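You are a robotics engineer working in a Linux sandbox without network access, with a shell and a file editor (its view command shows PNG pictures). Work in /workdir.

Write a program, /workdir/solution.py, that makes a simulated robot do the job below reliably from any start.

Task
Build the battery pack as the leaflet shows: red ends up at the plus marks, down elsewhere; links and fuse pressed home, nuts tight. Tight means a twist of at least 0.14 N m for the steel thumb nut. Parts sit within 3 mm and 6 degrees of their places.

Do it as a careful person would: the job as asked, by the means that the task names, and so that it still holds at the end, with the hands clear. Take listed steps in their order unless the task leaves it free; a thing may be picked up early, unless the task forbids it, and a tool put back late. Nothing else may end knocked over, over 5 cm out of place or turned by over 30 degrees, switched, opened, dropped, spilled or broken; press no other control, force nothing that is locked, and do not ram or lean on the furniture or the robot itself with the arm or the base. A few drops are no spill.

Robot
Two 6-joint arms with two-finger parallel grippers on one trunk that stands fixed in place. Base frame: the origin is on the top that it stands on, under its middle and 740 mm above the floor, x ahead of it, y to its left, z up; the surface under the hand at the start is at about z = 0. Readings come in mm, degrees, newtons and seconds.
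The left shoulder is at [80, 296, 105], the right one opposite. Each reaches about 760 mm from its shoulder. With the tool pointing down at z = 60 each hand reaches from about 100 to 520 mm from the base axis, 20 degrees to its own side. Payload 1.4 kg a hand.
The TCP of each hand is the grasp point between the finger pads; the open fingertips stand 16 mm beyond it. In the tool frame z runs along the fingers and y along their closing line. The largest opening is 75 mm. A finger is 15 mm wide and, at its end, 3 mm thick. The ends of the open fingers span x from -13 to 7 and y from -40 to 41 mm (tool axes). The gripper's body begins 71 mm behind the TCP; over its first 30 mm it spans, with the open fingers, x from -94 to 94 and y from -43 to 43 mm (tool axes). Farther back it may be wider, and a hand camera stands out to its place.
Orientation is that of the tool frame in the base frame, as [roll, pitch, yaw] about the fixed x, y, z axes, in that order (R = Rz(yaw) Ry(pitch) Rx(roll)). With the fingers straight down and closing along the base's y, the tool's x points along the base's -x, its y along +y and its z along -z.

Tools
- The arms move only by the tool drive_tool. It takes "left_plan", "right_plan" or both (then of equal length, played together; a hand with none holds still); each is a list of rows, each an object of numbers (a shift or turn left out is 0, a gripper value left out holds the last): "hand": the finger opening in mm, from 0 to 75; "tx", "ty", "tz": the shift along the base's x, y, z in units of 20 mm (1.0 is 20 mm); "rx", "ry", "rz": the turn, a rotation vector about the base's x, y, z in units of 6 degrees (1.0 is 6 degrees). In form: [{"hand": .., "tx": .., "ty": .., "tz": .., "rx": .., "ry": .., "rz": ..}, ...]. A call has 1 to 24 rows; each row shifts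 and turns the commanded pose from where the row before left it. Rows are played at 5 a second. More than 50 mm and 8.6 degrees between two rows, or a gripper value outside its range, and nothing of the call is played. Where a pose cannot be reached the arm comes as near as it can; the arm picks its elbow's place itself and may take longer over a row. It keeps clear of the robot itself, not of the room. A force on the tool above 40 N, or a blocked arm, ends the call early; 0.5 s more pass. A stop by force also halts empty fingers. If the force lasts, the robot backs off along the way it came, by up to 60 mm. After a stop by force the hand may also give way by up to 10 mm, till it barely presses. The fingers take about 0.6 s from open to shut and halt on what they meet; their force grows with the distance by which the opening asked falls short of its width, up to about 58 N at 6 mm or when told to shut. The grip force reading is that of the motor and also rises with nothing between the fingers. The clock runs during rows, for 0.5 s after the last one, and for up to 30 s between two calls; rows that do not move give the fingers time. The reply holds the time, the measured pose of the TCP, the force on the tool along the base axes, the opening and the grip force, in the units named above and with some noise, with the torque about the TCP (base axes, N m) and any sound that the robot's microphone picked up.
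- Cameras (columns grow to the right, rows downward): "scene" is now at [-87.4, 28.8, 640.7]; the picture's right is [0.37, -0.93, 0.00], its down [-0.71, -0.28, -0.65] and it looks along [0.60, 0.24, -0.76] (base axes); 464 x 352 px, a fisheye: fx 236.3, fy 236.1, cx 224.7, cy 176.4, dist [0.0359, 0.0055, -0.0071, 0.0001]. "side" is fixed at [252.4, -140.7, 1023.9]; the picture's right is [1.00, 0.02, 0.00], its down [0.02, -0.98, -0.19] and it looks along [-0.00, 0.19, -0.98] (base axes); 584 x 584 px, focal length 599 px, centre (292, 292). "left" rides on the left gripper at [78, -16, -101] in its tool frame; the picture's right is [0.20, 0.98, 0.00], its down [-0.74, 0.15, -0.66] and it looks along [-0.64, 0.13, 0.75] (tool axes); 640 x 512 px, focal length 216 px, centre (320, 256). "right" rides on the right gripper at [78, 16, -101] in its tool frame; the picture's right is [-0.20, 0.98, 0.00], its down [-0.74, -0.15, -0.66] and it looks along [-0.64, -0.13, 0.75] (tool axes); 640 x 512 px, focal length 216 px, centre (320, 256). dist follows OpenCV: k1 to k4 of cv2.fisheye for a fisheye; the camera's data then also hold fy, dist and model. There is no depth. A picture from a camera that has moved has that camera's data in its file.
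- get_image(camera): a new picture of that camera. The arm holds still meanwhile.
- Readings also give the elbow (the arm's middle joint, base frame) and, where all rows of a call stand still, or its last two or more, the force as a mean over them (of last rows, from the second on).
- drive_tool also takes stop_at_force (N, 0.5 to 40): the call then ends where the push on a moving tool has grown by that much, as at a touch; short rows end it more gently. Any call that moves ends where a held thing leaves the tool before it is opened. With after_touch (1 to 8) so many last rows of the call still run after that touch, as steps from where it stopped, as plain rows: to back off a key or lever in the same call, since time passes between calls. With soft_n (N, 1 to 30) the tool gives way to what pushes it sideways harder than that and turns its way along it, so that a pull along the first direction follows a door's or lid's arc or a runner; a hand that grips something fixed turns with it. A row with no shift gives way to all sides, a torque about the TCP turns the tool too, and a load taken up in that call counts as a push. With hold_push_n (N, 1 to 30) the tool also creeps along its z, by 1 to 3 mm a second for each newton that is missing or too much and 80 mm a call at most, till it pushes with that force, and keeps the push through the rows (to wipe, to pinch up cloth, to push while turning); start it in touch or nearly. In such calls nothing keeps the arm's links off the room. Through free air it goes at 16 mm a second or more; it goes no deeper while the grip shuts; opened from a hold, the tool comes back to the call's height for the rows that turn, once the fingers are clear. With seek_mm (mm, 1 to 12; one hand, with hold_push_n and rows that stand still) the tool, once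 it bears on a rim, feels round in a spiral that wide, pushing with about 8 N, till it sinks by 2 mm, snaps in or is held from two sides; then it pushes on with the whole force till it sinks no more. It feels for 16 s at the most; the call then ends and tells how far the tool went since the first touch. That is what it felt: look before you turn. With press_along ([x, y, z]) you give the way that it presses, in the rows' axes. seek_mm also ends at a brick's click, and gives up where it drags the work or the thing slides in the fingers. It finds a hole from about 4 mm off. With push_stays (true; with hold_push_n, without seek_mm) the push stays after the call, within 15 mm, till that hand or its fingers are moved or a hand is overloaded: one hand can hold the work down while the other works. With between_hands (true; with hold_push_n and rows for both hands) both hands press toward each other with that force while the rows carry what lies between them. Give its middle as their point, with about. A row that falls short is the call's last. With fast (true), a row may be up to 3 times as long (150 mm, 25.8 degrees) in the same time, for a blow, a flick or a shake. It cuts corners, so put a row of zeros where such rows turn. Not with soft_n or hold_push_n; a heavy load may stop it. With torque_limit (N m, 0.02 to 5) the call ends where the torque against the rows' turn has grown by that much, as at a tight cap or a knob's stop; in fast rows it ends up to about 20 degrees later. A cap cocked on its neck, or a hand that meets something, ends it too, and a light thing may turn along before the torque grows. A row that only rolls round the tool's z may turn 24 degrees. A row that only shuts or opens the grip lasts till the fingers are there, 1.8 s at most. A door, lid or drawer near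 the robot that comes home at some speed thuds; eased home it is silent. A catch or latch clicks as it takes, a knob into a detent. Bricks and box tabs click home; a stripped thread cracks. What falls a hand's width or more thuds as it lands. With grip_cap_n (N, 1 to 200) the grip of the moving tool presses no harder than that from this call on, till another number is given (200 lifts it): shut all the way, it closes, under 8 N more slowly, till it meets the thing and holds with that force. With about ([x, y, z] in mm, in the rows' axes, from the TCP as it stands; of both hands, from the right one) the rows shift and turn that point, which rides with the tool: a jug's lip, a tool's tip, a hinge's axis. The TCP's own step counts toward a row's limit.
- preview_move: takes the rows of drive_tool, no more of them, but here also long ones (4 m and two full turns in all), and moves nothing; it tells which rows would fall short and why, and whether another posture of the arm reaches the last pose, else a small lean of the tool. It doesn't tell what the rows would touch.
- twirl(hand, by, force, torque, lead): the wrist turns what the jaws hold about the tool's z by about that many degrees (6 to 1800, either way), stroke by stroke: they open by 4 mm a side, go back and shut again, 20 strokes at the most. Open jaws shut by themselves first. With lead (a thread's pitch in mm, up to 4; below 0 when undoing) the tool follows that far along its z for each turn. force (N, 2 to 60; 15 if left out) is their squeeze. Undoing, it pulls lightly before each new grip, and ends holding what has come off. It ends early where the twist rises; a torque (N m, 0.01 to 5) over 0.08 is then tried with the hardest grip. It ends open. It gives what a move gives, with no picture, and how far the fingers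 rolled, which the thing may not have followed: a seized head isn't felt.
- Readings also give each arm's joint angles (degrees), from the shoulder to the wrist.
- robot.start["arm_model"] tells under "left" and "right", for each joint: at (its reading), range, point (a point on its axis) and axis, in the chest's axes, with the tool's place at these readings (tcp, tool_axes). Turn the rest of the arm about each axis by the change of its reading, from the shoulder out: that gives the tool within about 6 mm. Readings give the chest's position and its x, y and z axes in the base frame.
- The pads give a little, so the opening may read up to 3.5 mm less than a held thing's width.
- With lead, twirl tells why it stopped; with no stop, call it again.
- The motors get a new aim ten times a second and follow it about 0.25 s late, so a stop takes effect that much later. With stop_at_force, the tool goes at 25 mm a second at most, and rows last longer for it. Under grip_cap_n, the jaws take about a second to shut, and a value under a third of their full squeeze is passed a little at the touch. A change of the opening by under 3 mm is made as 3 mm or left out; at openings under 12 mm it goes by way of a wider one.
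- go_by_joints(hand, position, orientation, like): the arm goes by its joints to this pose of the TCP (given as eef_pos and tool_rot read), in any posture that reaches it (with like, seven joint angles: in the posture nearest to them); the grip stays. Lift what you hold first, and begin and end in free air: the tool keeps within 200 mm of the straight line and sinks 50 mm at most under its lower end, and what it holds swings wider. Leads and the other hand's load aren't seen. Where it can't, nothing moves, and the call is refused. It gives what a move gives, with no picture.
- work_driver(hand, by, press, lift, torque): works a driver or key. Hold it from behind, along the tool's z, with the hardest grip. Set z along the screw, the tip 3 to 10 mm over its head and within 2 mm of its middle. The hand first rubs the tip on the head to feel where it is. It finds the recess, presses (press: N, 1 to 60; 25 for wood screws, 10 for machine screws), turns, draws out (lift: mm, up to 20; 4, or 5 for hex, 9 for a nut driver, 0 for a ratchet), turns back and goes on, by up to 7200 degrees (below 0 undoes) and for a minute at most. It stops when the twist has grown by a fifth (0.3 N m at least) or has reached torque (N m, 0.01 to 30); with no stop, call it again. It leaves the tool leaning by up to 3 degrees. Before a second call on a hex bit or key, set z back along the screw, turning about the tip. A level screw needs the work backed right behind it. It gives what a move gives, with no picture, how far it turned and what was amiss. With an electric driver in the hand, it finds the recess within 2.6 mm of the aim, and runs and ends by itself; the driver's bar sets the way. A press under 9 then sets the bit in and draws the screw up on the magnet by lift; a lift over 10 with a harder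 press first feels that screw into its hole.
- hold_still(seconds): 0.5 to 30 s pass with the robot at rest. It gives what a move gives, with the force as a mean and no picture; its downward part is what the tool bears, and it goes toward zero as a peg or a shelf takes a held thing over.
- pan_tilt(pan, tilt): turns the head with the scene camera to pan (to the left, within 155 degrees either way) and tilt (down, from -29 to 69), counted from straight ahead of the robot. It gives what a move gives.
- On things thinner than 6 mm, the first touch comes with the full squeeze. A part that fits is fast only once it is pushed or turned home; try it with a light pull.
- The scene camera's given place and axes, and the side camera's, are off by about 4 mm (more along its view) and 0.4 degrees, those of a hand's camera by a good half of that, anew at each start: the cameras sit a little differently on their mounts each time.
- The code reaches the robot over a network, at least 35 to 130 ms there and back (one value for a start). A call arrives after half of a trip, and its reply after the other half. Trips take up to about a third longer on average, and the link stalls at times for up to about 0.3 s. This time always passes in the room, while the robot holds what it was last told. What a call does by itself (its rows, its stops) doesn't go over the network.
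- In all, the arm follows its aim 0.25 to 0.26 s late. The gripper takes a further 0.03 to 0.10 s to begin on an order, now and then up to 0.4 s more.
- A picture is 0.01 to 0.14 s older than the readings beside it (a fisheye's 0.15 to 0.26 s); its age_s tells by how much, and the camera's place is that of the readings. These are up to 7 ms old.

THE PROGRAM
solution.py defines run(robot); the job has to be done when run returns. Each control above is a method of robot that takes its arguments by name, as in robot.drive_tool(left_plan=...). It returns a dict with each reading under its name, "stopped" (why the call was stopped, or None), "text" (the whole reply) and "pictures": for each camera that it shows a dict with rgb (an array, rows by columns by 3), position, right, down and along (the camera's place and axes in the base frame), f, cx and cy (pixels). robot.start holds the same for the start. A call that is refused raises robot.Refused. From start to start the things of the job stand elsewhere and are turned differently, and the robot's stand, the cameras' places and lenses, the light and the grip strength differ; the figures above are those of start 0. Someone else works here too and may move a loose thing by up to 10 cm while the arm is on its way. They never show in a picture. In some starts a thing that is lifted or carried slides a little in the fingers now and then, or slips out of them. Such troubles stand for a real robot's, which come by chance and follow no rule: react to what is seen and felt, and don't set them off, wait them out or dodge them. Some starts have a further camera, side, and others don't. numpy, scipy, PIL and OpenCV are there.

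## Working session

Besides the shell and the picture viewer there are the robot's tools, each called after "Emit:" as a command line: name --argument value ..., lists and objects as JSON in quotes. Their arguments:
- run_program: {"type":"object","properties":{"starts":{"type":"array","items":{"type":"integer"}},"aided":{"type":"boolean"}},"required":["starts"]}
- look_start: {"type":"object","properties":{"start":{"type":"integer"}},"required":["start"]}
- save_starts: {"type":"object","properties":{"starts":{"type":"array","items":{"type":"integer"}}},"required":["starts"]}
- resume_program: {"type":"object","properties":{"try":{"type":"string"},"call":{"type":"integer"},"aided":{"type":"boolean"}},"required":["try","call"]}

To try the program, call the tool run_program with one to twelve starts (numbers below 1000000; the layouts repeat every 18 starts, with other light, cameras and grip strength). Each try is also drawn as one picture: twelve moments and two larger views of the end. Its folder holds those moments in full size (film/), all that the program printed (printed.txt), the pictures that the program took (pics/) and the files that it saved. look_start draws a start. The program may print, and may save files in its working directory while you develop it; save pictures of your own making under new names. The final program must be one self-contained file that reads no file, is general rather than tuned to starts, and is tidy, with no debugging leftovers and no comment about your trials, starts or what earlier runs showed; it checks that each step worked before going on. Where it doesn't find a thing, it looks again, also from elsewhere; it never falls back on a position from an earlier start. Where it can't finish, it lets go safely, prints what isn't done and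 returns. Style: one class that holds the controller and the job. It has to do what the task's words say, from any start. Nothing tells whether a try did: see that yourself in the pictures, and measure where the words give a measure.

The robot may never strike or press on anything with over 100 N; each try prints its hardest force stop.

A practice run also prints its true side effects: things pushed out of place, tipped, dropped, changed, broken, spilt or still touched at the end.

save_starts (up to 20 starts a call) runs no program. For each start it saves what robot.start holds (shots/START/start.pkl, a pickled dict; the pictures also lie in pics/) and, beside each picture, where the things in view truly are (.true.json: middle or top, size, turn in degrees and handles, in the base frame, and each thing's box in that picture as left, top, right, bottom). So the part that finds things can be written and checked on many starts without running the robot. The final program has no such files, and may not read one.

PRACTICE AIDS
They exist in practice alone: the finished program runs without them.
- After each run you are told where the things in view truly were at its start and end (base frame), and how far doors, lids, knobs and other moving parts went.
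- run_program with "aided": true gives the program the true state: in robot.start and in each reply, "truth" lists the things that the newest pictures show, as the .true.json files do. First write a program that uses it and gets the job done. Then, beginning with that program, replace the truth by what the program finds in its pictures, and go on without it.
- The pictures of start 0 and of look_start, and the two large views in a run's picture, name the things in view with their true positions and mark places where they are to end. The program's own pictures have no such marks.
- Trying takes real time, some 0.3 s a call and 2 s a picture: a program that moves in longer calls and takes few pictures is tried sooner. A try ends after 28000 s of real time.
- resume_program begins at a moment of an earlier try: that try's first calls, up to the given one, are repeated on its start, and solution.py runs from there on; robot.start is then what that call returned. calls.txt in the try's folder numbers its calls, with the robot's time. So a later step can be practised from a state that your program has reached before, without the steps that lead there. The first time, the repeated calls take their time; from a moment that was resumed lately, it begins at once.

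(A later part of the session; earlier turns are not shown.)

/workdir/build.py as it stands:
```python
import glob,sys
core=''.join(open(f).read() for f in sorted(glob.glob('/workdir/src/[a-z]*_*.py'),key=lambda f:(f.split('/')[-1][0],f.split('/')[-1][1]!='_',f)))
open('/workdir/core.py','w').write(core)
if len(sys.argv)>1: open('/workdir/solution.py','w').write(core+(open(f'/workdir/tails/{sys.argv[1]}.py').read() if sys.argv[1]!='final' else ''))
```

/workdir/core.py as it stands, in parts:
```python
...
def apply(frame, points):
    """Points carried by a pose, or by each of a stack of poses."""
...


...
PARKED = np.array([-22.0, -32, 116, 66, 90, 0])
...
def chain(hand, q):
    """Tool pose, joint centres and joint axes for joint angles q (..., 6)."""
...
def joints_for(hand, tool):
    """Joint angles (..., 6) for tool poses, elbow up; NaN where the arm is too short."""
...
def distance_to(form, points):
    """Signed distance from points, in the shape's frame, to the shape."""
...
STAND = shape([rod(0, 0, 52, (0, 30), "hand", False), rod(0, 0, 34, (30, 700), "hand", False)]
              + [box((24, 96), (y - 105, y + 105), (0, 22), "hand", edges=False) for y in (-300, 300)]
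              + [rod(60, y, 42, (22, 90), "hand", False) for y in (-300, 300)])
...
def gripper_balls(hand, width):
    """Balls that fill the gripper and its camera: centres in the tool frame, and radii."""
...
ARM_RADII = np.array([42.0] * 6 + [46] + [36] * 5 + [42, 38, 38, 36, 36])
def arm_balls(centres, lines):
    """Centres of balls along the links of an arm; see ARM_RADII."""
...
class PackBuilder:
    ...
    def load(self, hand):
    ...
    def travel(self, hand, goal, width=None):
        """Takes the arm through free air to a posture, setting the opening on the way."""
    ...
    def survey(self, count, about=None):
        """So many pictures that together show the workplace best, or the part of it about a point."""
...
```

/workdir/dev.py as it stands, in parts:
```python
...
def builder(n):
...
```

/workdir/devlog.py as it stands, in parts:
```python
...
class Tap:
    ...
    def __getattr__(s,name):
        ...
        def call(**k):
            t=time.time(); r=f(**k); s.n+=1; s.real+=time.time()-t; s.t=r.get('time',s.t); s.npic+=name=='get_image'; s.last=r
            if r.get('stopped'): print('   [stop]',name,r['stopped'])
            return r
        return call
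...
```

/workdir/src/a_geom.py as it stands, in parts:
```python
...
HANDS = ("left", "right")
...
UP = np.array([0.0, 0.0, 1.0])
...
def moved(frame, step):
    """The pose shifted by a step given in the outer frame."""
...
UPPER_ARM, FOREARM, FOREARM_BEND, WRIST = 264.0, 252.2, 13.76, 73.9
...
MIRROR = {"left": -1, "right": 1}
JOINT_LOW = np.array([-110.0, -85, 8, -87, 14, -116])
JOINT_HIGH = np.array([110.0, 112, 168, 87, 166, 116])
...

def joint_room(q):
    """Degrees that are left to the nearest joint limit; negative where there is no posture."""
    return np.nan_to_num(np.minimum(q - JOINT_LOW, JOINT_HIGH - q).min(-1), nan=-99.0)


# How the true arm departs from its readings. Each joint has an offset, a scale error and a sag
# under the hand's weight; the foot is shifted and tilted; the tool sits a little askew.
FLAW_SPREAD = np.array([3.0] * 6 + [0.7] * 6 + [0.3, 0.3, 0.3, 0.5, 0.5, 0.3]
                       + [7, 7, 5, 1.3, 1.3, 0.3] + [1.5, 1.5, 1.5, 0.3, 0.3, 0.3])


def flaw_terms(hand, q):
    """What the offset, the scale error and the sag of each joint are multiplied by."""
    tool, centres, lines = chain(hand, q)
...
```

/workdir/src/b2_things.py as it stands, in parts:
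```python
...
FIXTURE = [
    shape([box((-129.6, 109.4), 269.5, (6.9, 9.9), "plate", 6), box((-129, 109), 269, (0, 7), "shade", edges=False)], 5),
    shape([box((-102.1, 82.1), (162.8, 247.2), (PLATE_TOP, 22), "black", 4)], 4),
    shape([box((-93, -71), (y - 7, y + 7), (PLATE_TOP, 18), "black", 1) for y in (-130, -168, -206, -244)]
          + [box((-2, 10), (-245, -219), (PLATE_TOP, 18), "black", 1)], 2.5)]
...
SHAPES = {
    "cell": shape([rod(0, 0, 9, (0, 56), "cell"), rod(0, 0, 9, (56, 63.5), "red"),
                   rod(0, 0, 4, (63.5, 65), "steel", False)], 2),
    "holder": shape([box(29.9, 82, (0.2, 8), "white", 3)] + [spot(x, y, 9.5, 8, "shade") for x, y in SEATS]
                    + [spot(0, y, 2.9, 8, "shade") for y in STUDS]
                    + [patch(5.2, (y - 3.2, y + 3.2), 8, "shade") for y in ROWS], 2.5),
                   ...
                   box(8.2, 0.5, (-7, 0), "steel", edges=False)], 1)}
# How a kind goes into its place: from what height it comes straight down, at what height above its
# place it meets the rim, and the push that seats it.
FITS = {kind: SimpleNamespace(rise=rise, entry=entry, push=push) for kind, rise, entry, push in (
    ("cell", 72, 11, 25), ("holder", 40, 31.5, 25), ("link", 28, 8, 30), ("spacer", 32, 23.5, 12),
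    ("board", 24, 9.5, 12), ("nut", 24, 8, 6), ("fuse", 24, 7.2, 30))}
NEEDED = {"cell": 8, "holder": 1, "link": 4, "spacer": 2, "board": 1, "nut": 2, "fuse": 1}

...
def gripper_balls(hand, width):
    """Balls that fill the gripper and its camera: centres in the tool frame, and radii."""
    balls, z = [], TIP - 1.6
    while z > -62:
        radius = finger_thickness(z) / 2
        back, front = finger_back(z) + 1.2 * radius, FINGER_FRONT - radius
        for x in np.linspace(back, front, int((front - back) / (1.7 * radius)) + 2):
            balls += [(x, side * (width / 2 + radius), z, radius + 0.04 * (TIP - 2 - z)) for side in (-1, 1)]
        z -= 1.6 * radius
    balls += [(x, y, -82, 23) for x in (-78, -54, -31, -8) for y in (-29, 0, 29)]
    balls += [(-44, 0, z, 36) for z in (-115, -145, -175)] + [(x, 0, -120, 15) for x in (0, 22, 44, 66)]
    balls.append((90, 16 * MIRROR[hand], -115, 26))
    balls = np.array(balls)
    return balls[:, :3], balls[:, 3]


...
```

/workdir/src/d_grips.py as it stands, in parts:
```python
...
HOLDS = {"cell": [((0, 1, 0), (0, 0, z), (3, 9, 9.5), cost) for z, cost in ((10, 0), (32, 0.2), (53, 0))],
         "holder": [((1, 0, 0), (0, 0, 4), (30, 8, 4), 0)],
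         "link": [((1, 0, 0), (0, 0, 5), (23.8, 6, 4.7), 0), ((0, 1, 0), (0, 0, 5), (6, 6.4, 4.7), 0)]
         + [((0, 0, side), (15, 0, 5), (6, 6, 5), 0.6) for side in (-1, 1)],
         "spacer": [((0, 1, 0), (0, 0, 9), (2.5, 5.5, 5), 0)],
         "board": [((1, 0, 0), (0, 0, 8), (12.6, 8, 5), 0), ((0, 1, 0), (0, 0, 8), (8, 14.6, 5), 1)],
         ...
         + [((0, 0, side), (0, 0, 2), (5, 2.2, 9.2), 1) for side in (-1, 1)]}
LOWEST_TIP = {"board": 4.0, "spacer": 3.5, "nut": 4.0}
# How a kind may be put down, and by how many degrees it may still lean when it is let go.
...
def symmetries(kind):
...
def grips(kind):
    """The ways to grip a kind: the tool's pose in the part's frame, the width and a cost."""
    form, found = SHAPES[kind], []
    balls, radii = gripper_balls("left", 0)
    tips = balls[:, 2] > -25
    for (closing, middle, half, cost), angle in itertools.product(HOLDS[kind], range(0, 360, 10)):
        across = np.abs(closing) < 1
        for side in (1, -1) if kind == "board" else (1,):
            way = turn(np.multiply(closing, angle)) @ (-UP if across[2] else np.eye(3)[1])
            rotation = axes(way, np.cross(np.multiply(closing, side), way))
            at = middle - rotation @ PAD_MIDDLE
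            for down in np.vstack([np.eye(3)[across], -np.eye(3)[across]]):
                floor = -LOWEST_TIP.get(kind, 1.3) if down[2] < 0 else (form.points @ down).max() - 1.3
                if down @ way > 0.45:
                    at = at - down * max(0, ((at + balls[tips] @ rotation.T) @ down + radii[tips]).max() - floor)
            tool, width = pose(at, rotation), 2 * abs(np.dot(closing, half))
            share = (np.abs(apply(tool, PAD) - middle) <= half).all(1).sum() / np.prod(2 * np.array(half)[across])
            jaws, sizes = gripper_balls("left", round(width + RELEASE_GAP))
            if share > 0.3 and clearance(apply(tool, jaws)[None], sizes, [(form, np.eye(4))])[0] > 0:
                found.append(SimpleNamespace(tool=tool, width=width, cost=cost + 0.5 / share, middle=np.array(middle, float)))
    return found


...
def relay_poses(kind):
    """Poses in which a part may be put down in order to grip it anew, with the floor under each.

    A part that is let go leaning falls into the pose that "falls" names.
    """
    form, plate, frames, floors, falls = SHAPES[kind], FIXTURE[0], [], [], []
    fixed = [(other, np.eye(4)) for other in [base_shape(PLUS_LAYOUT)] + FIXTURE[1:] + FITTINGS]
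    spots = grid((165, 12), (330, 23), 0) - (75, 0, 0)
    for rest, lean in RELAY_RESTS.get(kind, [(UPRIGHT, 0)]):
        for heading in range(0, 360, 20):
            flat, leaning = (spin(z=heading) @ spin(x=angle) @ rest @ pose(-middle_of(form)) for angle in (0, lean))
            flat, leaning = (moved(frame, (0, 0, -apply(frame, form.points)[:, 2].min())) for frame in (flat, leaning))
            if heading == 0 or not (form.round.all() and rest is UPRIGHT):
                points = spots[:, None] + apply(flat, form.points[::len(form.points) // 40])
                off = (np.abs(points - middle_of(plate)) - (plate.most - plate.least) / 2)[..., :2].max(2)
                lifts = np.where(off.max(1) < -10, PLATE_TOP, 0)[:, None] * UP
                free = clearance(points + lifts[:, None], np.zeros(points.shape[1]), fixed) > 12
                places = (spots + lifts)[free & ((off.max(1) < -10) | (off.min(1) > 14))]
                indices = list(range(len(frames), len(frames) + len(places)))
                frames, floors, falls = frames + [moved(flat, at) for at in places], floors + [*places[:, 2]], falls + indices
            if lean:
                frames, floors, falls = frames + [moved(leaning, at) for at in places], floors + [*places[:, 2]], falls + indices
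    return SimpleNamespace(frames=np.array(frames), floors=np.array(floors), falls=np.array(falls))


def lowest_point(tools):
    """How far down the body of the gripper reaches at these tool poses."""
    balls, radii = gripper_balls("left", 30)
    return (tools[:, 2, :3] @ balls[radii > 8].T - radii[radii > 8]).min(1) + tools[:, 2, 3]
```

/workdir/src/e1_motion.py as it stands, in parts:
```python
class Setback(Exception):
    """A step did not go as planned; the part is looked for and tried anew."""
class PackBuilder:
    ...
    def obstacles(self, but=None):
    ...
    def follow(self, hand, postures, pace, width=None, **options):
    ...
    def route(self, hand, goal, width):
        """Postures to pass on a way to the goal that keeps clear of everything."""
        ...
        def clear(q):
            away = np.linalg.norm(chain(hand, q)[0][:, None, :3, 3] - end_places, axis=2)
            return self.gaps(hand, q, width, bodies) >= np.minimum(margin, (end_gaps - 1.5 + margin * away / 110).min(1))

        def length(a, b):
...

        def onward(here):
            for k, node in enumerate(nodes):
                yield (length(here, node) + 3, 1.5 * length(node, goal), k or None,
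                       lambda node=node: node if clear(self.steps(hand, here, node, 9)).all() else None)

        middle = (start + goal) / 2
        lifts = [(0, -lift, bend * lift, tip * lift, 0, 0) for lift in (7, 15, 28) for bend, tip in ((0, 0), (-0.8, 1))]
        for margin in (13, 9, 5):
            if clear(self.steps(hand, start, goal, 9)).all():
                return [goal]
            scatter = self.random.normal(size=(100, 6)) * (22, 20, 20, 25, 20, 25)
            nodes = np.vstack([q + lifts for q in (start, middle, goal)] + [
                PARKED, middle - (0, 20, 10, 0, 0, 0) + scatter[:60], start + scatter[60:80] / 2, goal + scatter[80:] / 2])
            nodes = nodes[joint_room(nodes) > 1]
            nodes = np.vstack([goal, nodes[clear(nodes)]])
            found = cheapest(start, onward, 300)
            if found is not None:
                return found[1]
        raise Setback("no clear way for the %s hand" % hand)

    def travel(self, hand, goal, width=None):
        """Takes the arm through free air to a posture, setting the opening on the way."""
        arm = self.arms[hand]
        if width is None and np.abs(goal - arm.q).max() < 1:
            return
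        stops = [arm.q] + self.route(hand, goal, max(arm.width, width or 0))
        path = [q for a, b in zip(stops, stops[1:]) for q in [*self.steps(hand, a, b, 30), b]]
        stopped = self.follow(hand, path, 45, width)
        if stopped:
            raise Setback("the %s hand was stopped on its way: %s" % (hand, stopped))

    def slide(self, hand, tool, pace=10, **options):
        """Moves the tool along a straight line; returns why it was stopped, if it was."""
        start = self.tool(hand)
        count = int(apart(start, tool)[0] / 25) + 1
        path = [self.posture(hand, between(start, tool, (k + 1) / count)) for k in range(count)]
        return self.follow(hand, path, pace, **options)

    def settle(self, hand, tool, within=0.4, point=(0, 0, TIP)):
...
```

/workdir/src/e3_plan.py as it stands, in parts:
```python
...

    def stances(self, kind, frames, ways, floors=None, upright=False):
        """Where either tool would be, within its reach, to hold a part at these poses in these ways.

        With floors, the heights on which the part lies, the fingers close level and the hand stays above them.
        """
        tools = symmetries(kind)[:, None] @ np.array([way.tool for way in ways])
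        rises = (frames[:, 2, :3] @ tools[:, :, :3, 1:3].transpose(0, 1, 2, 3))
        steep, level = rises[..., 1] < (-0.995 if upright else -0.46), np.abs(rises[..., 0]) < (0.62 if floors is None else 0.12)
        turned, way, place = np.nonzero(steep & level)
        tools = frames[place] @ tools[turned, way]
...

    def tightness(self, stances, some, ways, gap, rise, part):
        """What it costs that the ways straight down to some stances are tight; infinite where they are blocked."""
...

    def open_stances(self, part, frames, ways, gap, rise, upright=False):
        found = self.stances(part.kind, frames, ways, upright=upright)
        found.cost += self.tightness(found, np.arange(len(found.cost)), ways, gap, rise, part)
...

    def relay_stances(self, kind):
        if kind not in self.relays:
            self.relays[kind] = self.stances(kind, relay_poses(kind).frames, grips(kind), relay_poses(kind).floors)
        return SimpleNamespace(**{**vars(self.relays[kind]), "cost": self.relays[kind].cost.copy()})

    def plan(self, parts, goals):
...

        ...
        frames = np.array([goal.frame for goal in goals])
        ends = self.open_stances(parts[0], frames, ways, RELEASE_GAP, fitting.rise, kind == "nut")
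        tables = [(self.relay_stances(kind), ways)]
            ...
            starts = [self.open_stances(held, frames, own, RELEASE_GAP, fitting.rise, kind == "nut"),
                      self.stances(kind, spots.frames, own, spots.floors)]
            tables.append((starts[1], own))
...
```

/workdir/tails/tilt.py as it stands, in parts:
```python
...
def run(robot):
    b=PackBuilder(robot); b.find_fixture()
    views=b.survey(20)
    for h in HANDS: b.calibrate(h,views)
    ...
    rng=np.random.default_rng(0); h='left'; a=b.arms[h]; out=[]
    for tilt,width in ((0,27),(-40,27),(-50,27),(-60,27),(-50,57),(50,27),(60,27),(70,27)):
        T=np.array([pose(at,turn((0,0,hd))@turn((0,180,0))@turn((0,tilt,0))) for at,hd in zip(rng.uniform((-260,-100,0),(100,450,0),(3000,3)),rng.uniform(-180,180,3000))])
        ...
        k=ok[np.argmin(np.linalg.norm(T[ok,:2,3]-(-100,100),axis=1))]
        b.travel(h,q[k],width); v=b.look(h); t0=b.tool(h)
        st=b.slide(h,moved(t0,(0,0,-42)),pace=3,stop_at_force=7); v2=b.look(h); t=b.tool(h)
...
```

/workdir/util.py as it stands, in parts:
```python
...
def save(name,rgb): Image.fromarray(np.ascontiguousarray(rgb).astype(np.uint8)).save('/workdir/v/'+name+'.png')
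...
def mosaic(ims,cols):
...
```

```bash
cd /workdir && cat runs/012_start5/out.txt; cat runs/012_start5/calls.txt | tail -8 | cut -c1-200
```

```text
   [stop] drive_tool stopped in row 8 (left hand): the force on the tool changed by as much as was asked; the commanded pose now lies on the row's line, as far along as the tool got
0 27 False False tcp [-193.79   61.98   15.01] z axis [ 0.    0.01 -1.  ] x [0.95 0.32 0.01] tip -0.9926526360128829 model low -1.1 stopped in row 8 (left hand): the force on the tool changed by as much as was asked; the commanded pose now lies on the row's line, as far along as the tool got [-0.4, -1.3, 0.3] [0.02, -0.02, -0.03]
-40 27 True True tcp [-190.56   88.38   58.13] z axis [ 0.22 -0.   -0.98] x [0.44 0.89 0.1 ] tip 42.51196850368597 model low 39.3 None [3.6, -2.6, 1.9] [0.42, 0.36, -0.24]
-50 27 True True tcp [-192.64   81.77   84.67] z axis [ 0.28 -0.06 -0.96] x [0.22 0.97 0.01] tip 69.36173243721791 model low 65.0 None [-0.5, -6.7, 9.7] [1.73, 0.35, 0.49]
   [stop] drive_tool stopped in row 13 (left hand): the force on the tool changed by as much as was asked; the commanded pose now lies on the row's line, as far along as the tool got
-60 27 True True tcp [-94.59 340.85  34.41] z axis [ 0.85 -0.15 -0.5 ] x [-0.49  0.09 -0.87] tip 26.434494705977354 model low -12.3 stopped in row 13 (left hand): the force on the tool changed by as much as was asked; the commanded pose now lies on the row's line, as far along as the tool got [1.0, 0.8, 2.3] [-0.06, 0.3, 0.01]
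   [stop] drive_tool stopped in row 10 (left hand): the force on the tool changed by as much as was asked; the commanded pose now lies on the row's line, as far along as the tool got
-50 57 True False tcp [-103.05  315.35   15.81] z axis [ 0.69 -0.34 -0.64] x [-0.57  0.29 -0.77] tip 5.578316228999933 model low -5.8 stopped in row 10 (left hand): the force on the tool changed by as much as was asked; the commanded pose now lies on the row's line, as far along as the tool got [-0.3, 1.8, -0.1] [-0.01, -0.04, -0.01]
   [stop] drive_tool stopped in row 16 (left hand): the force on the tool changed by as much as was asked; the commanded pose now lies on the row's line, as far along as the tool got
50 27 True True tcp [-118.15  298.16   23.34] z axis [ 0.52 -0.51 -0.68] x [-0.78 -0.61 -0.14] tip 12.42931495470142 model low 0.4 stopped in row 16 (left hand): the force on the tool changed by as much as was asked; the commanded pose now lies on the row's line, as far along as the tool got [-0.8, 1.7, 1.5] [0.04, 0.04, -0.03]
   [stop] drive_tool stopped in row 7 (left hand): the force on the tool changed by as much as was asked; the commanded pose now lies on the row's line, as far along as the tool got
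60 27 True True tcp [-118.05  297.88   23.52] z axis [ 0.52 -0.51 -0.68] x [-0.78 -0.62 -0.14] tip 12.618643188904402 model low 0.6 stopped in row 7 (left hand): the force on the tool changed by as much as was asked; the commanded pose now lies on the row's line, as far along as the tool got [0.5, 2.0, -0.3] [0.0, -0.02, 0.01]
   [stop] drive_tool stopped in row 6 (left hand): the force on the tool changed by as much as was asked; the commanded pose now lies on the row's line, as far along as the tool got
70 27 True True tcp [-117.85  297.65   23.44] z axis [ 0.53 -0.51 -0.68] x [-0.77 -0.62 -0.14] tip 12.569544905904516 model low 0.6 stopped in row 6 (left hand): the force on the tool changed by as much as was asked; the commanded pose now lies on the row's line, as far along as the tool got [0.2, 0.4, -0.4] [-0.01, -0.04, 0.04]
84 161.4 s drive_tool
85 161.5 s get_image
86 162.5 s drive_tool
87 163.4 s drive_tool
88 163.5 s get_image
89 165.4 s drive_tool
90 165.5 s get_image
91 166.5 s drive_tool
```

```bash
cd /workdir && python - <<'E'
s=open('devlog.py').read()
s=s.replace("""            if r.get('stopped'): print('   [stop]',name,r['stopped'])
""","""            for line in r.get('text','').split('\\n'):
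                if name!='get_image' and line.strip() and not line.startswith(('time','left_','right_','chest','head')): print('   [%d %s]'%(s.n,name),line[:330])
""")
open('devlog.py','w').write(s)
s=open('tails/tilt.py').read()
s=s.replace("((0,27),(-40,27),(-50,27),(-60,27),(-50,57),(50,27),(60,27),(70,27))","((-40,27),(50,27),(40,27),(45,57),(60,27))").replace("b.travel(h,q[k],width);","print('from',a.q,'to',q[k]); b.travel(h,q[k],width); print('got',a.q,b.reply['left_joint angles']);")
s=s.replace("views=b.survey(20)","views=b.survey(20); print('surveyed')")
open('tails/tilt.py','w').write(s)
E
python build.py tilt
```

```text
(no output)
```

Emit:
run_program --starts '[5]'

```text
start 5: the program ran to its end; ended at 140 s after 75 calls; force stops 0; side effects: none; picture: runs/013_start5/film.png
truly, at the start (base frame, mm): light blue lithium cell middle [238.0, 202.0, 43.0], turned 165.0 degrees; light blue lithium cell middle [185.0, 241.0, 43.0], turned -123.0 degrees; light blue lithium cell middle [151.0, 290.0, 33.0], turned 13.0 degrees; light blue lithium cell middle [374.0, 376.0, 33.0], turned -177.0 degrees; light blue lithium cell middle [283.0, 201.0, 43.0], turned -141.0 degrees; light blue lithium cell middle [429.0, 291.0, 33.0], turned -80.0 degrees; light blue lithium cell middle [359.0, 203.0, 43.0], turned -174.0 degrees; light blue lithium cell middle [416.0, 211.0, 33.0], turned 120.0 degrees; white cell holder middle [203.0, 90.0, 22.0], turned -90.0 degrees; black spacer middle [380.0, -38.0, 17.0], turned 179.0 degrees; black spacer middle [380.0, -121.0, 17.0], turned 62.0 degrees; protection board middle [375.0, 90.0, 25.0], turned -90.0 degrees; orange link middle [352.0, -252.0, 7.0], turned -10.0 degrees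; orange link middle [68.0, -86.0, 7.0], turned -114.0 degrees; orange link middle [185.0, -73.0, 17.0], turned -69.0 degrees; orange link middle [246.0, -200.0, 9.0], turned -105.0 degrees
truly, at the end (base frame, mm): light blue lithium cell middle [238.0, 202.0, 43.0], turned 165.0 degrees; light blue lithium cell middle [185.0, 241.0, 43.0], turned -123.0 degrees; light blue lithium cell middle [151.0, 290.0, 33.0], turned 13.0 degrees; light blue lithium cell middle [374.0, 376.0, 33.0], turned -177.0 degrees; light blue lithium cell middle [283.0, 201.0, 43.0], turned -141.0 degrees; light blue lithium cell middle [429.0, 291.0, 33.0], turned -80.0 degrees; light blue lithium cell middle [359.0, 203.0, 43.0], turned -174.0 degrees; light blue lithium cell middle [416.0, 211.0, 33.0], turned 120.0 degrees; white cell holder middle [203.0, 90.0, 22.0], turned -90.0 degrees; black spacer middle [380.0, -38.0, 17.0], turned 179.0 degrees; black spacer middle [380.0, -121.0, 17.0], turned 62.0 degrees; protection board middle [375.0, 90.0, 25.0], turned -90.0 degrees; orange link middle [352.0, -252.0, 7.0], turned -10.0 degrees; orange link middle [68.0, -86.0, 7.0], turned -114.0 degrees; orange link middle [185.0, -73.0, 17.0], turned -69.0 degrees; orange link middle [246.0, -200.0, 9.0], turned -105.0 degrees
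calls 75 pics 31 sim 140 cpu 27 wait 115
```

```bash
cd /workdir && awk '/surveyed/{f=1} f||NR<6' runs/013_start5/out.txt | cut -c1-380
```

```text
   [3 drive_tool] left joints allow a turn about the tool's z of: [130.0, -130.0]
   [4 drive_tool] right joints allow a turn about the tool's z of: [130.0, -130.0]
   [5 drive_tool] left joints allow a turn about the tool's z of: [130.0, -120.0]
   [7 drive_tool] left joints allow a turn about the tool's z of: [180.0, -70.0]
   [9 drive_tool] left joints allow a turn about the tool's z of: [180.0, -70.0]
surveyed
from [-21.88 -32.38 116.28  66.1   90.36  -0.07] to [ 89.85 -16.96 142.54  66.44 129.6  106.57]
   [50 drive_tool] left joints allow a turn about the tool's z of: [80.0, -10.0]
got [ 89.57 -17.6  142.64  66.49 130.26 106.61] [89.3, -17.6, 0.0, 142.7, 66.2, 130.3, 106.3]
   [52 drive_tool] left joints allow a turn about the tool's z of: [80.0, -10.0]
   [52 drive_tool] stopped in row 8 (left hand): the force on the tool changed by as much as was asked; the commanded pose now lies on the row's line, as far along as the tool got
-40 27 True False tcp [-164.81   68.76   16.15] z axis [ 0.63  0.16 -0.76] x [-0.73 -0.21 -0.65] tip 3.9837234509760115 model low -0.0 stopped in row 8 (left hand): the force on the tool changed by as much as was asked; the commanded pose now lies on the row's line, as far along as the tool got [-1.3, -1.2, -1.2] [-0.03, -0.02, 0.0]
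   [54 drive_tool] left joints allow a turn about the tool's z of: [90.0, -10.0]
from [ 89.56 -19.56 138.44  72.47 130.3  106.34] to [-59.19  25.65 119.79  76.13  59.57  31.97]
   [55 drive_tool] left joints allow a turn about the tool's z of: [180.0, -60.0]
   [56 drive_tool] left joints allow a turn about the tool's z of: [160.0, -80.0]
got [-59.34  25.68 119.43  76.42  60.07  31.53] [-59.3, 25.8, 0.0, 119.5, 76.3, 60.1, 31.5]
   [58 drive_tool] left joints allow a turn about the tool's z of: [160.0, -80.0]
   [58 drive_tool] stopped in row 5 (left hand): the force on the tool changed by as much as was asked; the commanded pose now lies on the row's line, as far along as the tool got
50 27 True True tcp [-62.47 299.54  38.21] z axis [ 0.2  -0.75 -0.63] x [ 0.17 -0.61  0.77] tip 28.06697191351018 model low 6.8 stopped in row 5 (left hand): the force on the tool changed by as much as was asked; the commanded pose now lies on the row's line, as far along as the tool got [-0.1, 0.6, 0.8] [0.07, 0.02, 0.02]
   [60 drive_tool] left joints allow a turn about the tool's z of: [110.0, -70.0]
from [-58.95  21.56 116.8   83.39  59.8   31.59] to [-61.74  18.24 125.82  70.12  68.66  31.26]
   [61 drive_tool] left joints allow a turn about the tool's z of: [160.0, -90.0]
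got [-61.87  18.6  125.59  70.92  68.16  31.28] [-61.9, 18.6, 0.0, 125.7, 70.7, 68.1, 31.3]
   [63 drive_tool] left joints allow a turn about the tool's z of: [160.0, -90.0]
   [63 drive_tool] stopped in row 6 (left hand): the force on the tool changed by as much as was asked; the commanded pose now lies on the row's line, as far along as the tool got
40 27 True True tcp [-92.24 298.73  20.16] z axis [ 0.14 -0.64 -0.76] x [ 0.16 -0.74  0.65] tip 8.029418626640014 model low 4.4 stopped in row 6 (left hand): the force on the tool changed by as much as was asked; the commanded pose now lies on the row's line, as far along as the tool got [0.5, 2.0, -0.5] [0.0, 0.0, -0.01]
   [65 drive_tool] left joints allow a turn about the tool's z of: [160.0, -90.0]
from [-61.76  14.01 123.09  77.08  68.12  31.51] to [-59.4   22.31 122.13  72.62  63.48  33.04]
   [66 drive_tool] left joints allow a turn about the tool's z of: [160.0, -80.0]
got [-59.36  21.87 122.32  73.16  64.04  32.91] [-59.3, 21.9, 0.0, 122.4, 73.0, 64.0, 32.9]
   [68 drive_tool] left joints allow a turn about the tool's z of: [160.0, -80.0]
   [68 drive_tool] stopped in row 6 (left hand): the force on the tool changed by as much as was asked; the commanded pose now lies on the row's line, as far along as the tool got
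45 57 True True tcp [-72.33 298.87  28.25] z axis [ 0.16 -0.69 -0.71] x [ 0.17 -0.69  0.71] tip 16.96367897704176 model low 6.2 stopped in row 6 (left hand): the force on the tool changed by as much as was asked; the commanded pose now lies on the row's line, as far along as the tool got [-1.0, 0.9, 0.3] [-0.02, -0.01, 0.02]
   [70 drive_tool] left joints allow a turn about the tool's z of: [160.0, -80.0]
from [-58.93  17.94 119.42  79.65  63.74  33.08] to [-81.39  18.98 133.05  72.94  47.45  35.2 ]
   [71 drive_tool] left joints allow a turn about the tool's z of: [160.0, -30.0]
got [-81.75  18.84 133.08  73.63  47.82  35.12] [-81.7, 18.9, 0.0, 133.2, 73.4, 47.7, 35.2]
   [73 drive_tool] left joints allow a turn about the tool's z of: [160.0, -30.0]
   [73 drive_tool] stopped in row 6 (left hand): the force on the tool changed by as much as was asked; the commanded pose now lies on the row's line, as far along as the tool got
60 27 True True tcp [-86.75 318.63  55.25] z axis [ 0.64 -0.59 -0.49] x [ 0.37 -0.33  0.87] tip 47.35654756755081 model low 4.7 stopped in row 6 (left hand): the force on the tool changed by as much as was asked; the commanded pose now lies on the row's line, as far along as the tool got [-1.1, 1.2, -0.9] [0.01, -0.02, 0.04]
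   [75 drive_tool] left joints allow a turn about the tool's z of: [140.0, -70.0]
```

```bash
cd /workdir && cat runs/012_start5/calls.txt | sed -n 48,72p | tr '\n' ';'; ls runs/012_start5/film; cat > t21.py <<'E'
from dev import *
out=pickle.load(open('runs/012_start5/tilt.pkl','rb'))
b=builder(5)
for tilt,w,t,v in out: print(tilt,joints_for('left',b.world@t))
save('tmp',mosaic([v.image for *_,v in out[:4]],2)[::2,::2])
E
python t21.py
```

```text
48 82.3 s drive_tool;49 109.9 s drive_tool;50 111.5 s drive_tool;51 111.5 s get_image;52 113.8 s drive_tool;53 113.9 s get_image;54 115.7 s drive_tool;55 118.0 s drive_tool;56 118.8 s drive_tool;57 118.9 s get_image;58 122.8 s drive_tool;59 122.9 s get_image;60 124.8 s drive_tool;61 126.1 s drive_tool;62 126.1 s get_image;63 130.0 s drive_tool;64 130.1 s get_image;65 132.0 s drive_tool;66 137.7 s drive_tool;67 138.5 s drive_tool;68 138.5 s get_image;69 141.8 s drive_tool;70 141.9 s get_image;71 143.8 s drive_tool;72 145.3 s drive_tool;00_0s.png
01_9s.png
02_21s.png
03_28s.png
04_44s.png
05_60s.png
06_72s.png
07_110s.png
08_125s.png
09_132s.png
10_150s.png
11_167s.png
0 [ 90.3 -19.5 146.2  53.8  90.2 -71. ]
-40 [ 93.9 -23.2 140.   64.  102.5 -22.7]
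-50 [ 95.3 -24.9 134.7  68.4 106.8  -8. ]
-60 [-82.8 -17.2 151.5  50.4  30.  -95.4]
-50 [ -74.4  -13.6  149.3   57.1   41.  -106.8]
50 [-72.5   5.5 137.   63.2  49.2 -47.3]
60 [-72.5   5.5 137.1  63.2  49.2 -47. ]
70 [-72.5   5.5 137.1  63.2  49.  -47.1]
```

View /workdir/runs/012_start5/film.png

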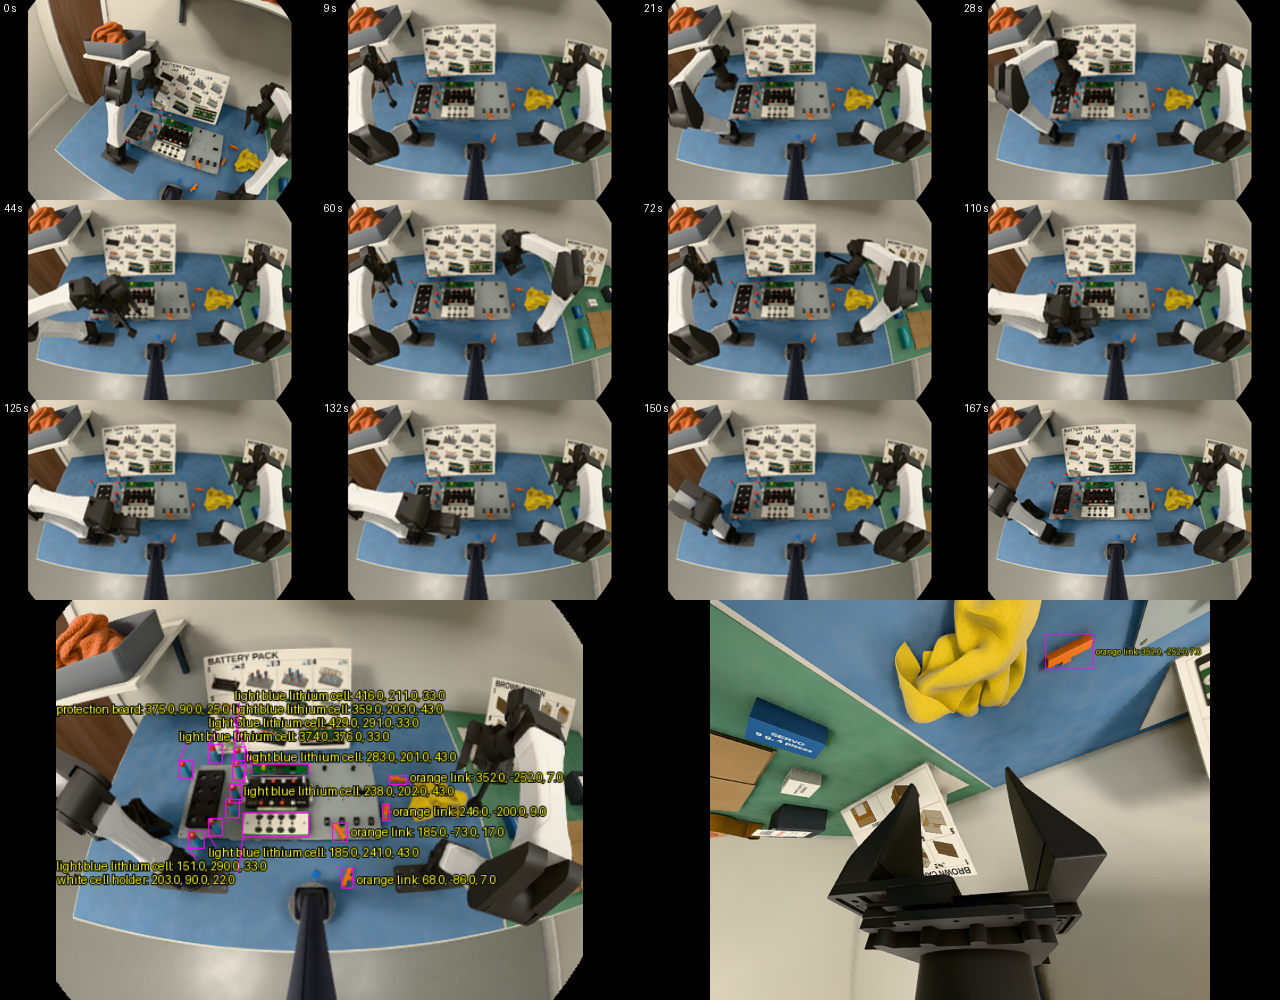

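```bash
cd /workdir && cat > t21.py <<'E'
from dev import *
for q in ([93.9,-23.2,140,64,102.5,-22.7],[95.3,-24.9,134.7,68.4,106.8,-8],[-72.5,5.5,137,63.2,49.2,-47.3],[90.3,-19.5,146.2,53.8,90.2,-71],[ 89.85,-16.96,142.54,66.44,129.6,106.57],[-82.8,-17.2,151.5,50.4,30,-95.4],PARKED):
    t,c,l=chain('left',np.array(q,float)); b,r=gripper_balls('left',27); B=apply(t,b); A=arm_balls(c,l)
    d=np.linalg.norm(B[:,None]-A[None,:12],axis=2)-r[:,None]-ARM_RADII[:12]; i,j=np.unravel_index(d.argmin(),d.shape)
    s=distance_to(STAND,B)-r
    print(q,'own %.0f'%d.min(),b[i],j,'stand %.0f'%s.min(),b[s.argmin()],B[s.argmin()],'cam',B[-1])
E
python t21.py
```

```text
[93.9, -23.2, 140, 64, 102.5, -22.7] own -5 [  90.  -16. -115.] 1 stand 19 [  5.5 -15.   14.4] [ 96.8 190.1  41.6] cam [105.  266.2 175.9]
[95.3, -24.9, 134.7, 68.4, 106.8, -8] own -18 [  90.  -16. -115.] 2 stand 46 [  5.5 -15.   14.4] [ 93.7 179.5  66.6] cam [ 74.9 269.4 190.9]
[-72.5, 5.5, 137, 63.2, 49.2, -47.3] own -3 [  90.  -16. -115.] 0 stand 16 [  90.  -16. -115.] [ 52.2 382.1 100.9] cam [ 52.2 382.1 100.9]
[90.3, -19.5, 146.2, 53.8, 90.2, -71] own 19 [ -44.    0. -175.] 11 stand 21 [  2.  -18.5 -17.8] [ 96.9 170.   32.9] cam [180.7 195.  130.6]
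[89.85, -16.96, 142.54, 66.44, 129.6, 106.57] own 13 [ -44.    0. -175.] 11 stand 35 [  2.   18.5 -17.8] [117.7 173.5  49.5] cam [ -1.5 110.6  64.2]
[-82.8, -17.2, 151.5, 50.4, 30, -95.4] own 24 [ -44.    0. -175.] 11 stand 9 [  90.  -16. -115.] [ 55.3 439.8  13.7] cam [ 55.3 439.8  13.7]
[-22. -32. 116.  66.  90.   0.] own 12 [ -44.    0. -175.] 11 stand 124 [  90.  -16. -115.] [126.  309.4 238.3] cam [126.  309.4 238.3]
```

```bash
cd /workdir
python - <<'E'
s=open('src/a_geom.py').read()
old=s[s.index('def joint_room(q):'):s.index('# How the true arm departs')]
new='''def joint_room(q):
    """Degrees that are left to the nearest joint limit, or till the hand meets its own upper arm."""
    room = np.array(np.nan_to_num(np.minimum(q - JOINT_LOW, JOINT_HIGH - q).min(-1), nan=-99.0))
    folded = (room > -9) & (q[..., 2] > 100)
    tool, centres, _ = chain("right", q[folded])
    shoulder, upper = centres[:, 1:2], centres[:, 2:3] - centres[:, 1:2]
    corners = apply(tool, [(90, 16, -112), (-80, 20, -72), (-80, -20, -72), (0, 0, -15)]) - shoulder
    share = np.clip((corners * upper).sum(2, keepdims=True) / UPPER_ARM ** 2, 0, 1)
    room[folded] = np.minimum(room[folded], (np.linalg.norm(corners - share * upper, axis=2).min(1) - 78) / 3)
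    return room


'''
s=s.replace(old,new); open('src/a_geom.py','w').write(s)

s=open('src/b2_things.py').read()
s=s.replace('''    balls.append((90, 16 * MIRROR[hand], -115, 26))
    balls = np.array(balls)''','''    balls += [(-90, y, -57, 6.5) for y in range(-42, 43, 12)] + [(86, y * MIRROR[hand], -112, 20) for y in (5, 27)]
    balls = np.array(balls)''')
open('src/b2_things.py','w').write(s)

s=open('src/d_grips.py').read()
s=s.replace("itertools.product(HOLDS[kind], range(0, 360, 10))","itertools.product(HOLDS[kind], GRIP_ANGLES)")
s=s.replace("LOWEST_TIP =","GRIP_ANGLES = [angle for angle in range(0, 360, 5) if angle % 10 == 0 or 30 < angle % 90 < 60]\nLOWEST_TIP =")
s=s[:s.index('def lowest_point')]+'''def floor_gap(tools):
    """How far the corners of the gripper's body and its camera stay above the plate and the mat."""
    gaps = []
    for *centre, radius in ((-90, -42, -57, 6.5), (-90, 42, -57, 6.5), (86, -27, -112, 23), (86, 27, -112, 23)):
        points = (tools @ [*centre, 1])[:, :3]
        gaps.append(np.minimum(points[:, 2], distance_to(FIXTURE[0], points)) - radius)
    return np.min(gaps, axis=0)
'''
s=s.replace('"""Poses in which a part may be put down in order to grip it anew, with the floor under each.','"""Poses in which a part may be put down in order to grip it anew.')
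s=s.replace("form, plate, frames, floors, falls = SHAPES[kind], FIXTURE[0], [], [], []","form, plate, frames, falls = SHAPES[kind], FIXTURE[0], [], []")
s=s.replace("frames, floors, falls = frames + [moved(flat, at) for at in places], floors + [*places[:, 2]], falls + indices","frames, falls = frames + [moved(flat, at) for at in places], falls + indices")
s=s.replace("frames, floors, falls = frames + [moved(leaning, at) for at in places], floors + [*places[:, 2]], falls + indices","frames, falls = frames + [moved(leaning, at) for at in places], falls + indices")
s=s.replace("floors=np.array(floors), ","")
open('src/d_grips.py','w').write(s)

s=open('src/e3_plan.py').read()
a=s.index('    def stances'); b=s.index('    def tightness')
s=s[:a]+'''    def stances(self, kind, frames, ways, most_lean=62, most_skew=38):
        """Where either tool would be, within its reach, to hold a part at these poses in these ways."""
        tools = symmetries(kind)[:, None] @ np.array([way.tool for way in ways])
        rises = frames[:, 2, :3] @ tools[:, :, :3, 1:3]
        turned, way, place = np.nonzero((rises[..., 1] < -np.cos(np.radians(most_lean)))
                                        & (np.abs(rises[..., 0]) < np.sin(np.radians(most_skew))))
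        tools = frames[place] @ tools[turned, way]
        lean, skew = np.degrees(np.arccos(np.clip(-tools[:, 2, 2], -1, 1))), np.degrees(np.arcsin(tools[:, 2, 1]))
        cost = np.array([each.cost / 2 for each in ways])[way] + 0.6 * (lean / 45) ** 2 + (skew / 18) ** 2
        room = np.array([joint_room(joints_for(hand, self.world @ tools)) for hand in HANDS])
        gap = floor_gap(tools)
        hand, k = np.nonzero((room > 0) & (gap > 2))
        return SimpleNamespace(place=place[k], hand=hand, way=way[k], tool=tools[k], hold=hand * len(ways) + way[k],
                               cost=cost[k] + 4 / (room[hand, k] + 3) + 3 / gap[k])

'''+s[b:]
s=s.replace('''    def open_stances(self, part, frames, ways, gap, rise, upright=False):
        found = self.stances(part.kind, frames, ways, upright=upright)''','''    def open_stances(self, part, frames, ways, gap, rise, most_lean=62):
        found = self.stances(part.kind, frames, ways, most_lean)''')
s=s.replace("grips(kind), relay_poses(kind).floors)","grips(kind), most_skew=7)").replace("own, spots.floors)","own, most_skew=7)").replace('fitting.rise, kind == "nut")','fitting.rise, fitting.lean)')
open('src/e3_plan.py','w').write(s)

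s=open('src/b2_things.py').read()
a=s.index('# How a kind goes'); b=s.index('NEEDED =')
s=s[:a]+'''# How a kind goes into its place: from what height it comes straight down, at what height above its
# place it meets the rim, the push that seats it, and how far the tool may lean meanwhile.
FITS = {kind: SimpleNamespace(rise=rise, entry=entry, push=push, lean=lean) for kind, rise, entry, push, lean in (
    ("cell", 72, 11, 25, 62), ("holder", 40, 31.5, 25, 45), ("link", 28, 8, 30, 62), ("spacer", 32, 23.5, 12, 62),
    ("board", 24, 9.5, 12, 45), ("nut", 24, 8, 6, 6), ("fuse", 24, 7.2, 30, 62))}
'''+s[b:]
open('src/b2_things.py','w').write(s)

s=open('src/e1_motion.py').read()
s=s.replace('''            return self.gaps(hand, q, width, bodies) >= np.minimum(margin, (end_gaps - 1.5 + margin * away / 110).min(1))
''','''            needed = np.minimum(margin, (end_gaps - 1.5 + margin * away / 110).min(1))
            return (self.gaps(hand, q, width, bodies) >= needed) & (joint_room(q) >= min(1, joint_room(ends).min() - 0.5))
''')
s=s.replace('''            nodes = np.vstack([q + lifts for q in (start, middle, goal)] + [''','''            nodes = np.vstack([q + lifts for q in (start, middle, goal)] + above + [''')
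s=s.replace('''        for margin in (13, 9, 5):
''','''        above = [joints_for(hand, moved(chain(hand, ends)[0], height * UP)) for height in (25, 60, 110)]
        for margin in (13, 9, 5):
''')
a=s.index('    def travel'); b=s.index('    def slide')
s=s[:a]+'''    def travel(self, hand, goal, width=None):
        """Takes the arm through free air to a posture, slowly where that is tight, setting the opening on the way."""
        arm = self.arms[hand]
        if width is None and np.abs(goal - arm.q).max() < 1:
            return
        for stride in (3, 1):
            widest, path = max(arm.width, width or 0), []
            stops = [arm.q] + self.route(hand, goal, widest)
            for start, end in zip(stops, stops[1:]):
                steps = self.steps(hand, start, end, 12)
                tight = self.gaps(hand, steps, widest, self.obstacles()) < 12
                path += [*steps[tight | (np.arange(len(steps))[::-1] % stride == 0)], end]
            stopped = self.follow(hand, path, 45, width)
            if not stopped and np.abs(goal - arm.q).max() < 5:
                return
        raise Setback("the %s hand did not get through: %s" % (hand, stopped))

'''+s[b:]
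open('src/e1_motion.py','w').write(s)
E
python build.py; export OMP_NUM_THREADS=1; (timeout 550 python t17.py 1 4 0 > /tmp/a.txt 2>&1 & timeout 550 python t17.py 2 6 8 > /tmp/b.txt 2>&1; wait); cat /tmp/a.txt /tmp/b.txt
```

```text
1 |ce L20>20 L20>20 L10>10 R20>20 |ce L-50>40R40>-50 L-50>40R45>-45 R-45>45L40>-50 L-45>45R0>0L-40>50 |ho L10>10 |li R-25>60 R10>10L-30>60 R13>0L-35>55 NONE |sp R10>10 R20>20 |bo L20>20 |nu R0>0 R10>10L0>0 |fu R0>0R-30>60 37s max 3.1
4 |ce R20>20 L20>20 L20>20 L20>20 |ce R-10>-10R-30>60 L10>10L-30>60 R60>-30R0>0R-40>50 L55>-35L10>10R-40>50 |ho R10>10 |li R-31>60 R0>0R-35>55 R15>0L-35>55 R40>-30R-30>60 |sp R14>20 L20>20 |bo R20>20 |nu R0>0 NONE |fu R0>0R-35>55 29s max 2.4
0 |ce L20>20 L20>20 L20>20 L20>20 |ce L40>-50 L0>0L-30>60 R-50>40L-35>55 R60>-30L10>10R-40>50 |ho L10>10 |li L41>-50 R0>0R-30>60 R0>0R-35>55 R0>0R-35>55 |sp R20>20 R45>45 |bo R14>10L20>20 |nu L0>0 R0>0 |fu R10>10R-30>60 26s max 2.3
2 |ce R20>20 L20>20 L20>20 R20>20 |ce R55>-35L35>-55 L-55>35R-35>55 R55>-35L35>-55 R60>-30R0>0L-40>50 |ho R10>10 |li R45>-45 R0>0R-30>60 R10>10R-30>60 L40>40R-30>60 |sp L20>20 R10>10 |bo R10>10 |nu R0>0 NONE |fu R31>0R-30>60 41s max 3.8
6 |ce R20>20 L20>20 L20>20 R20>20 |ce L0>0L40>-50 R0>0R-30>60 R30>30R-35>55 L60>-30L10>10R-40>50 |ho R10>10 |li R40>-50 R0>0R-35>55 R20>20L-35>55 R0>0L-30>60 |sp R10>10 R20>20 |bo NONE |nu R0>0 L20>20L0>0 |fu L12>10L-35>55 28s max 3.0
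8 |ce L20>20 L20>20 L20>20 L20>20 |ce L0>0L40>-50 L-50>40R-30>60 L-50>40R-40>50 L-50>40R-40>50 |ho L10>10 |li L40>-50 R-30>60 R0>0R-30>60 NONE |sp L20>20 NONE |bo L20>20 |nu L0>0 NONE |fu R-30>60 24s max 2.1
```

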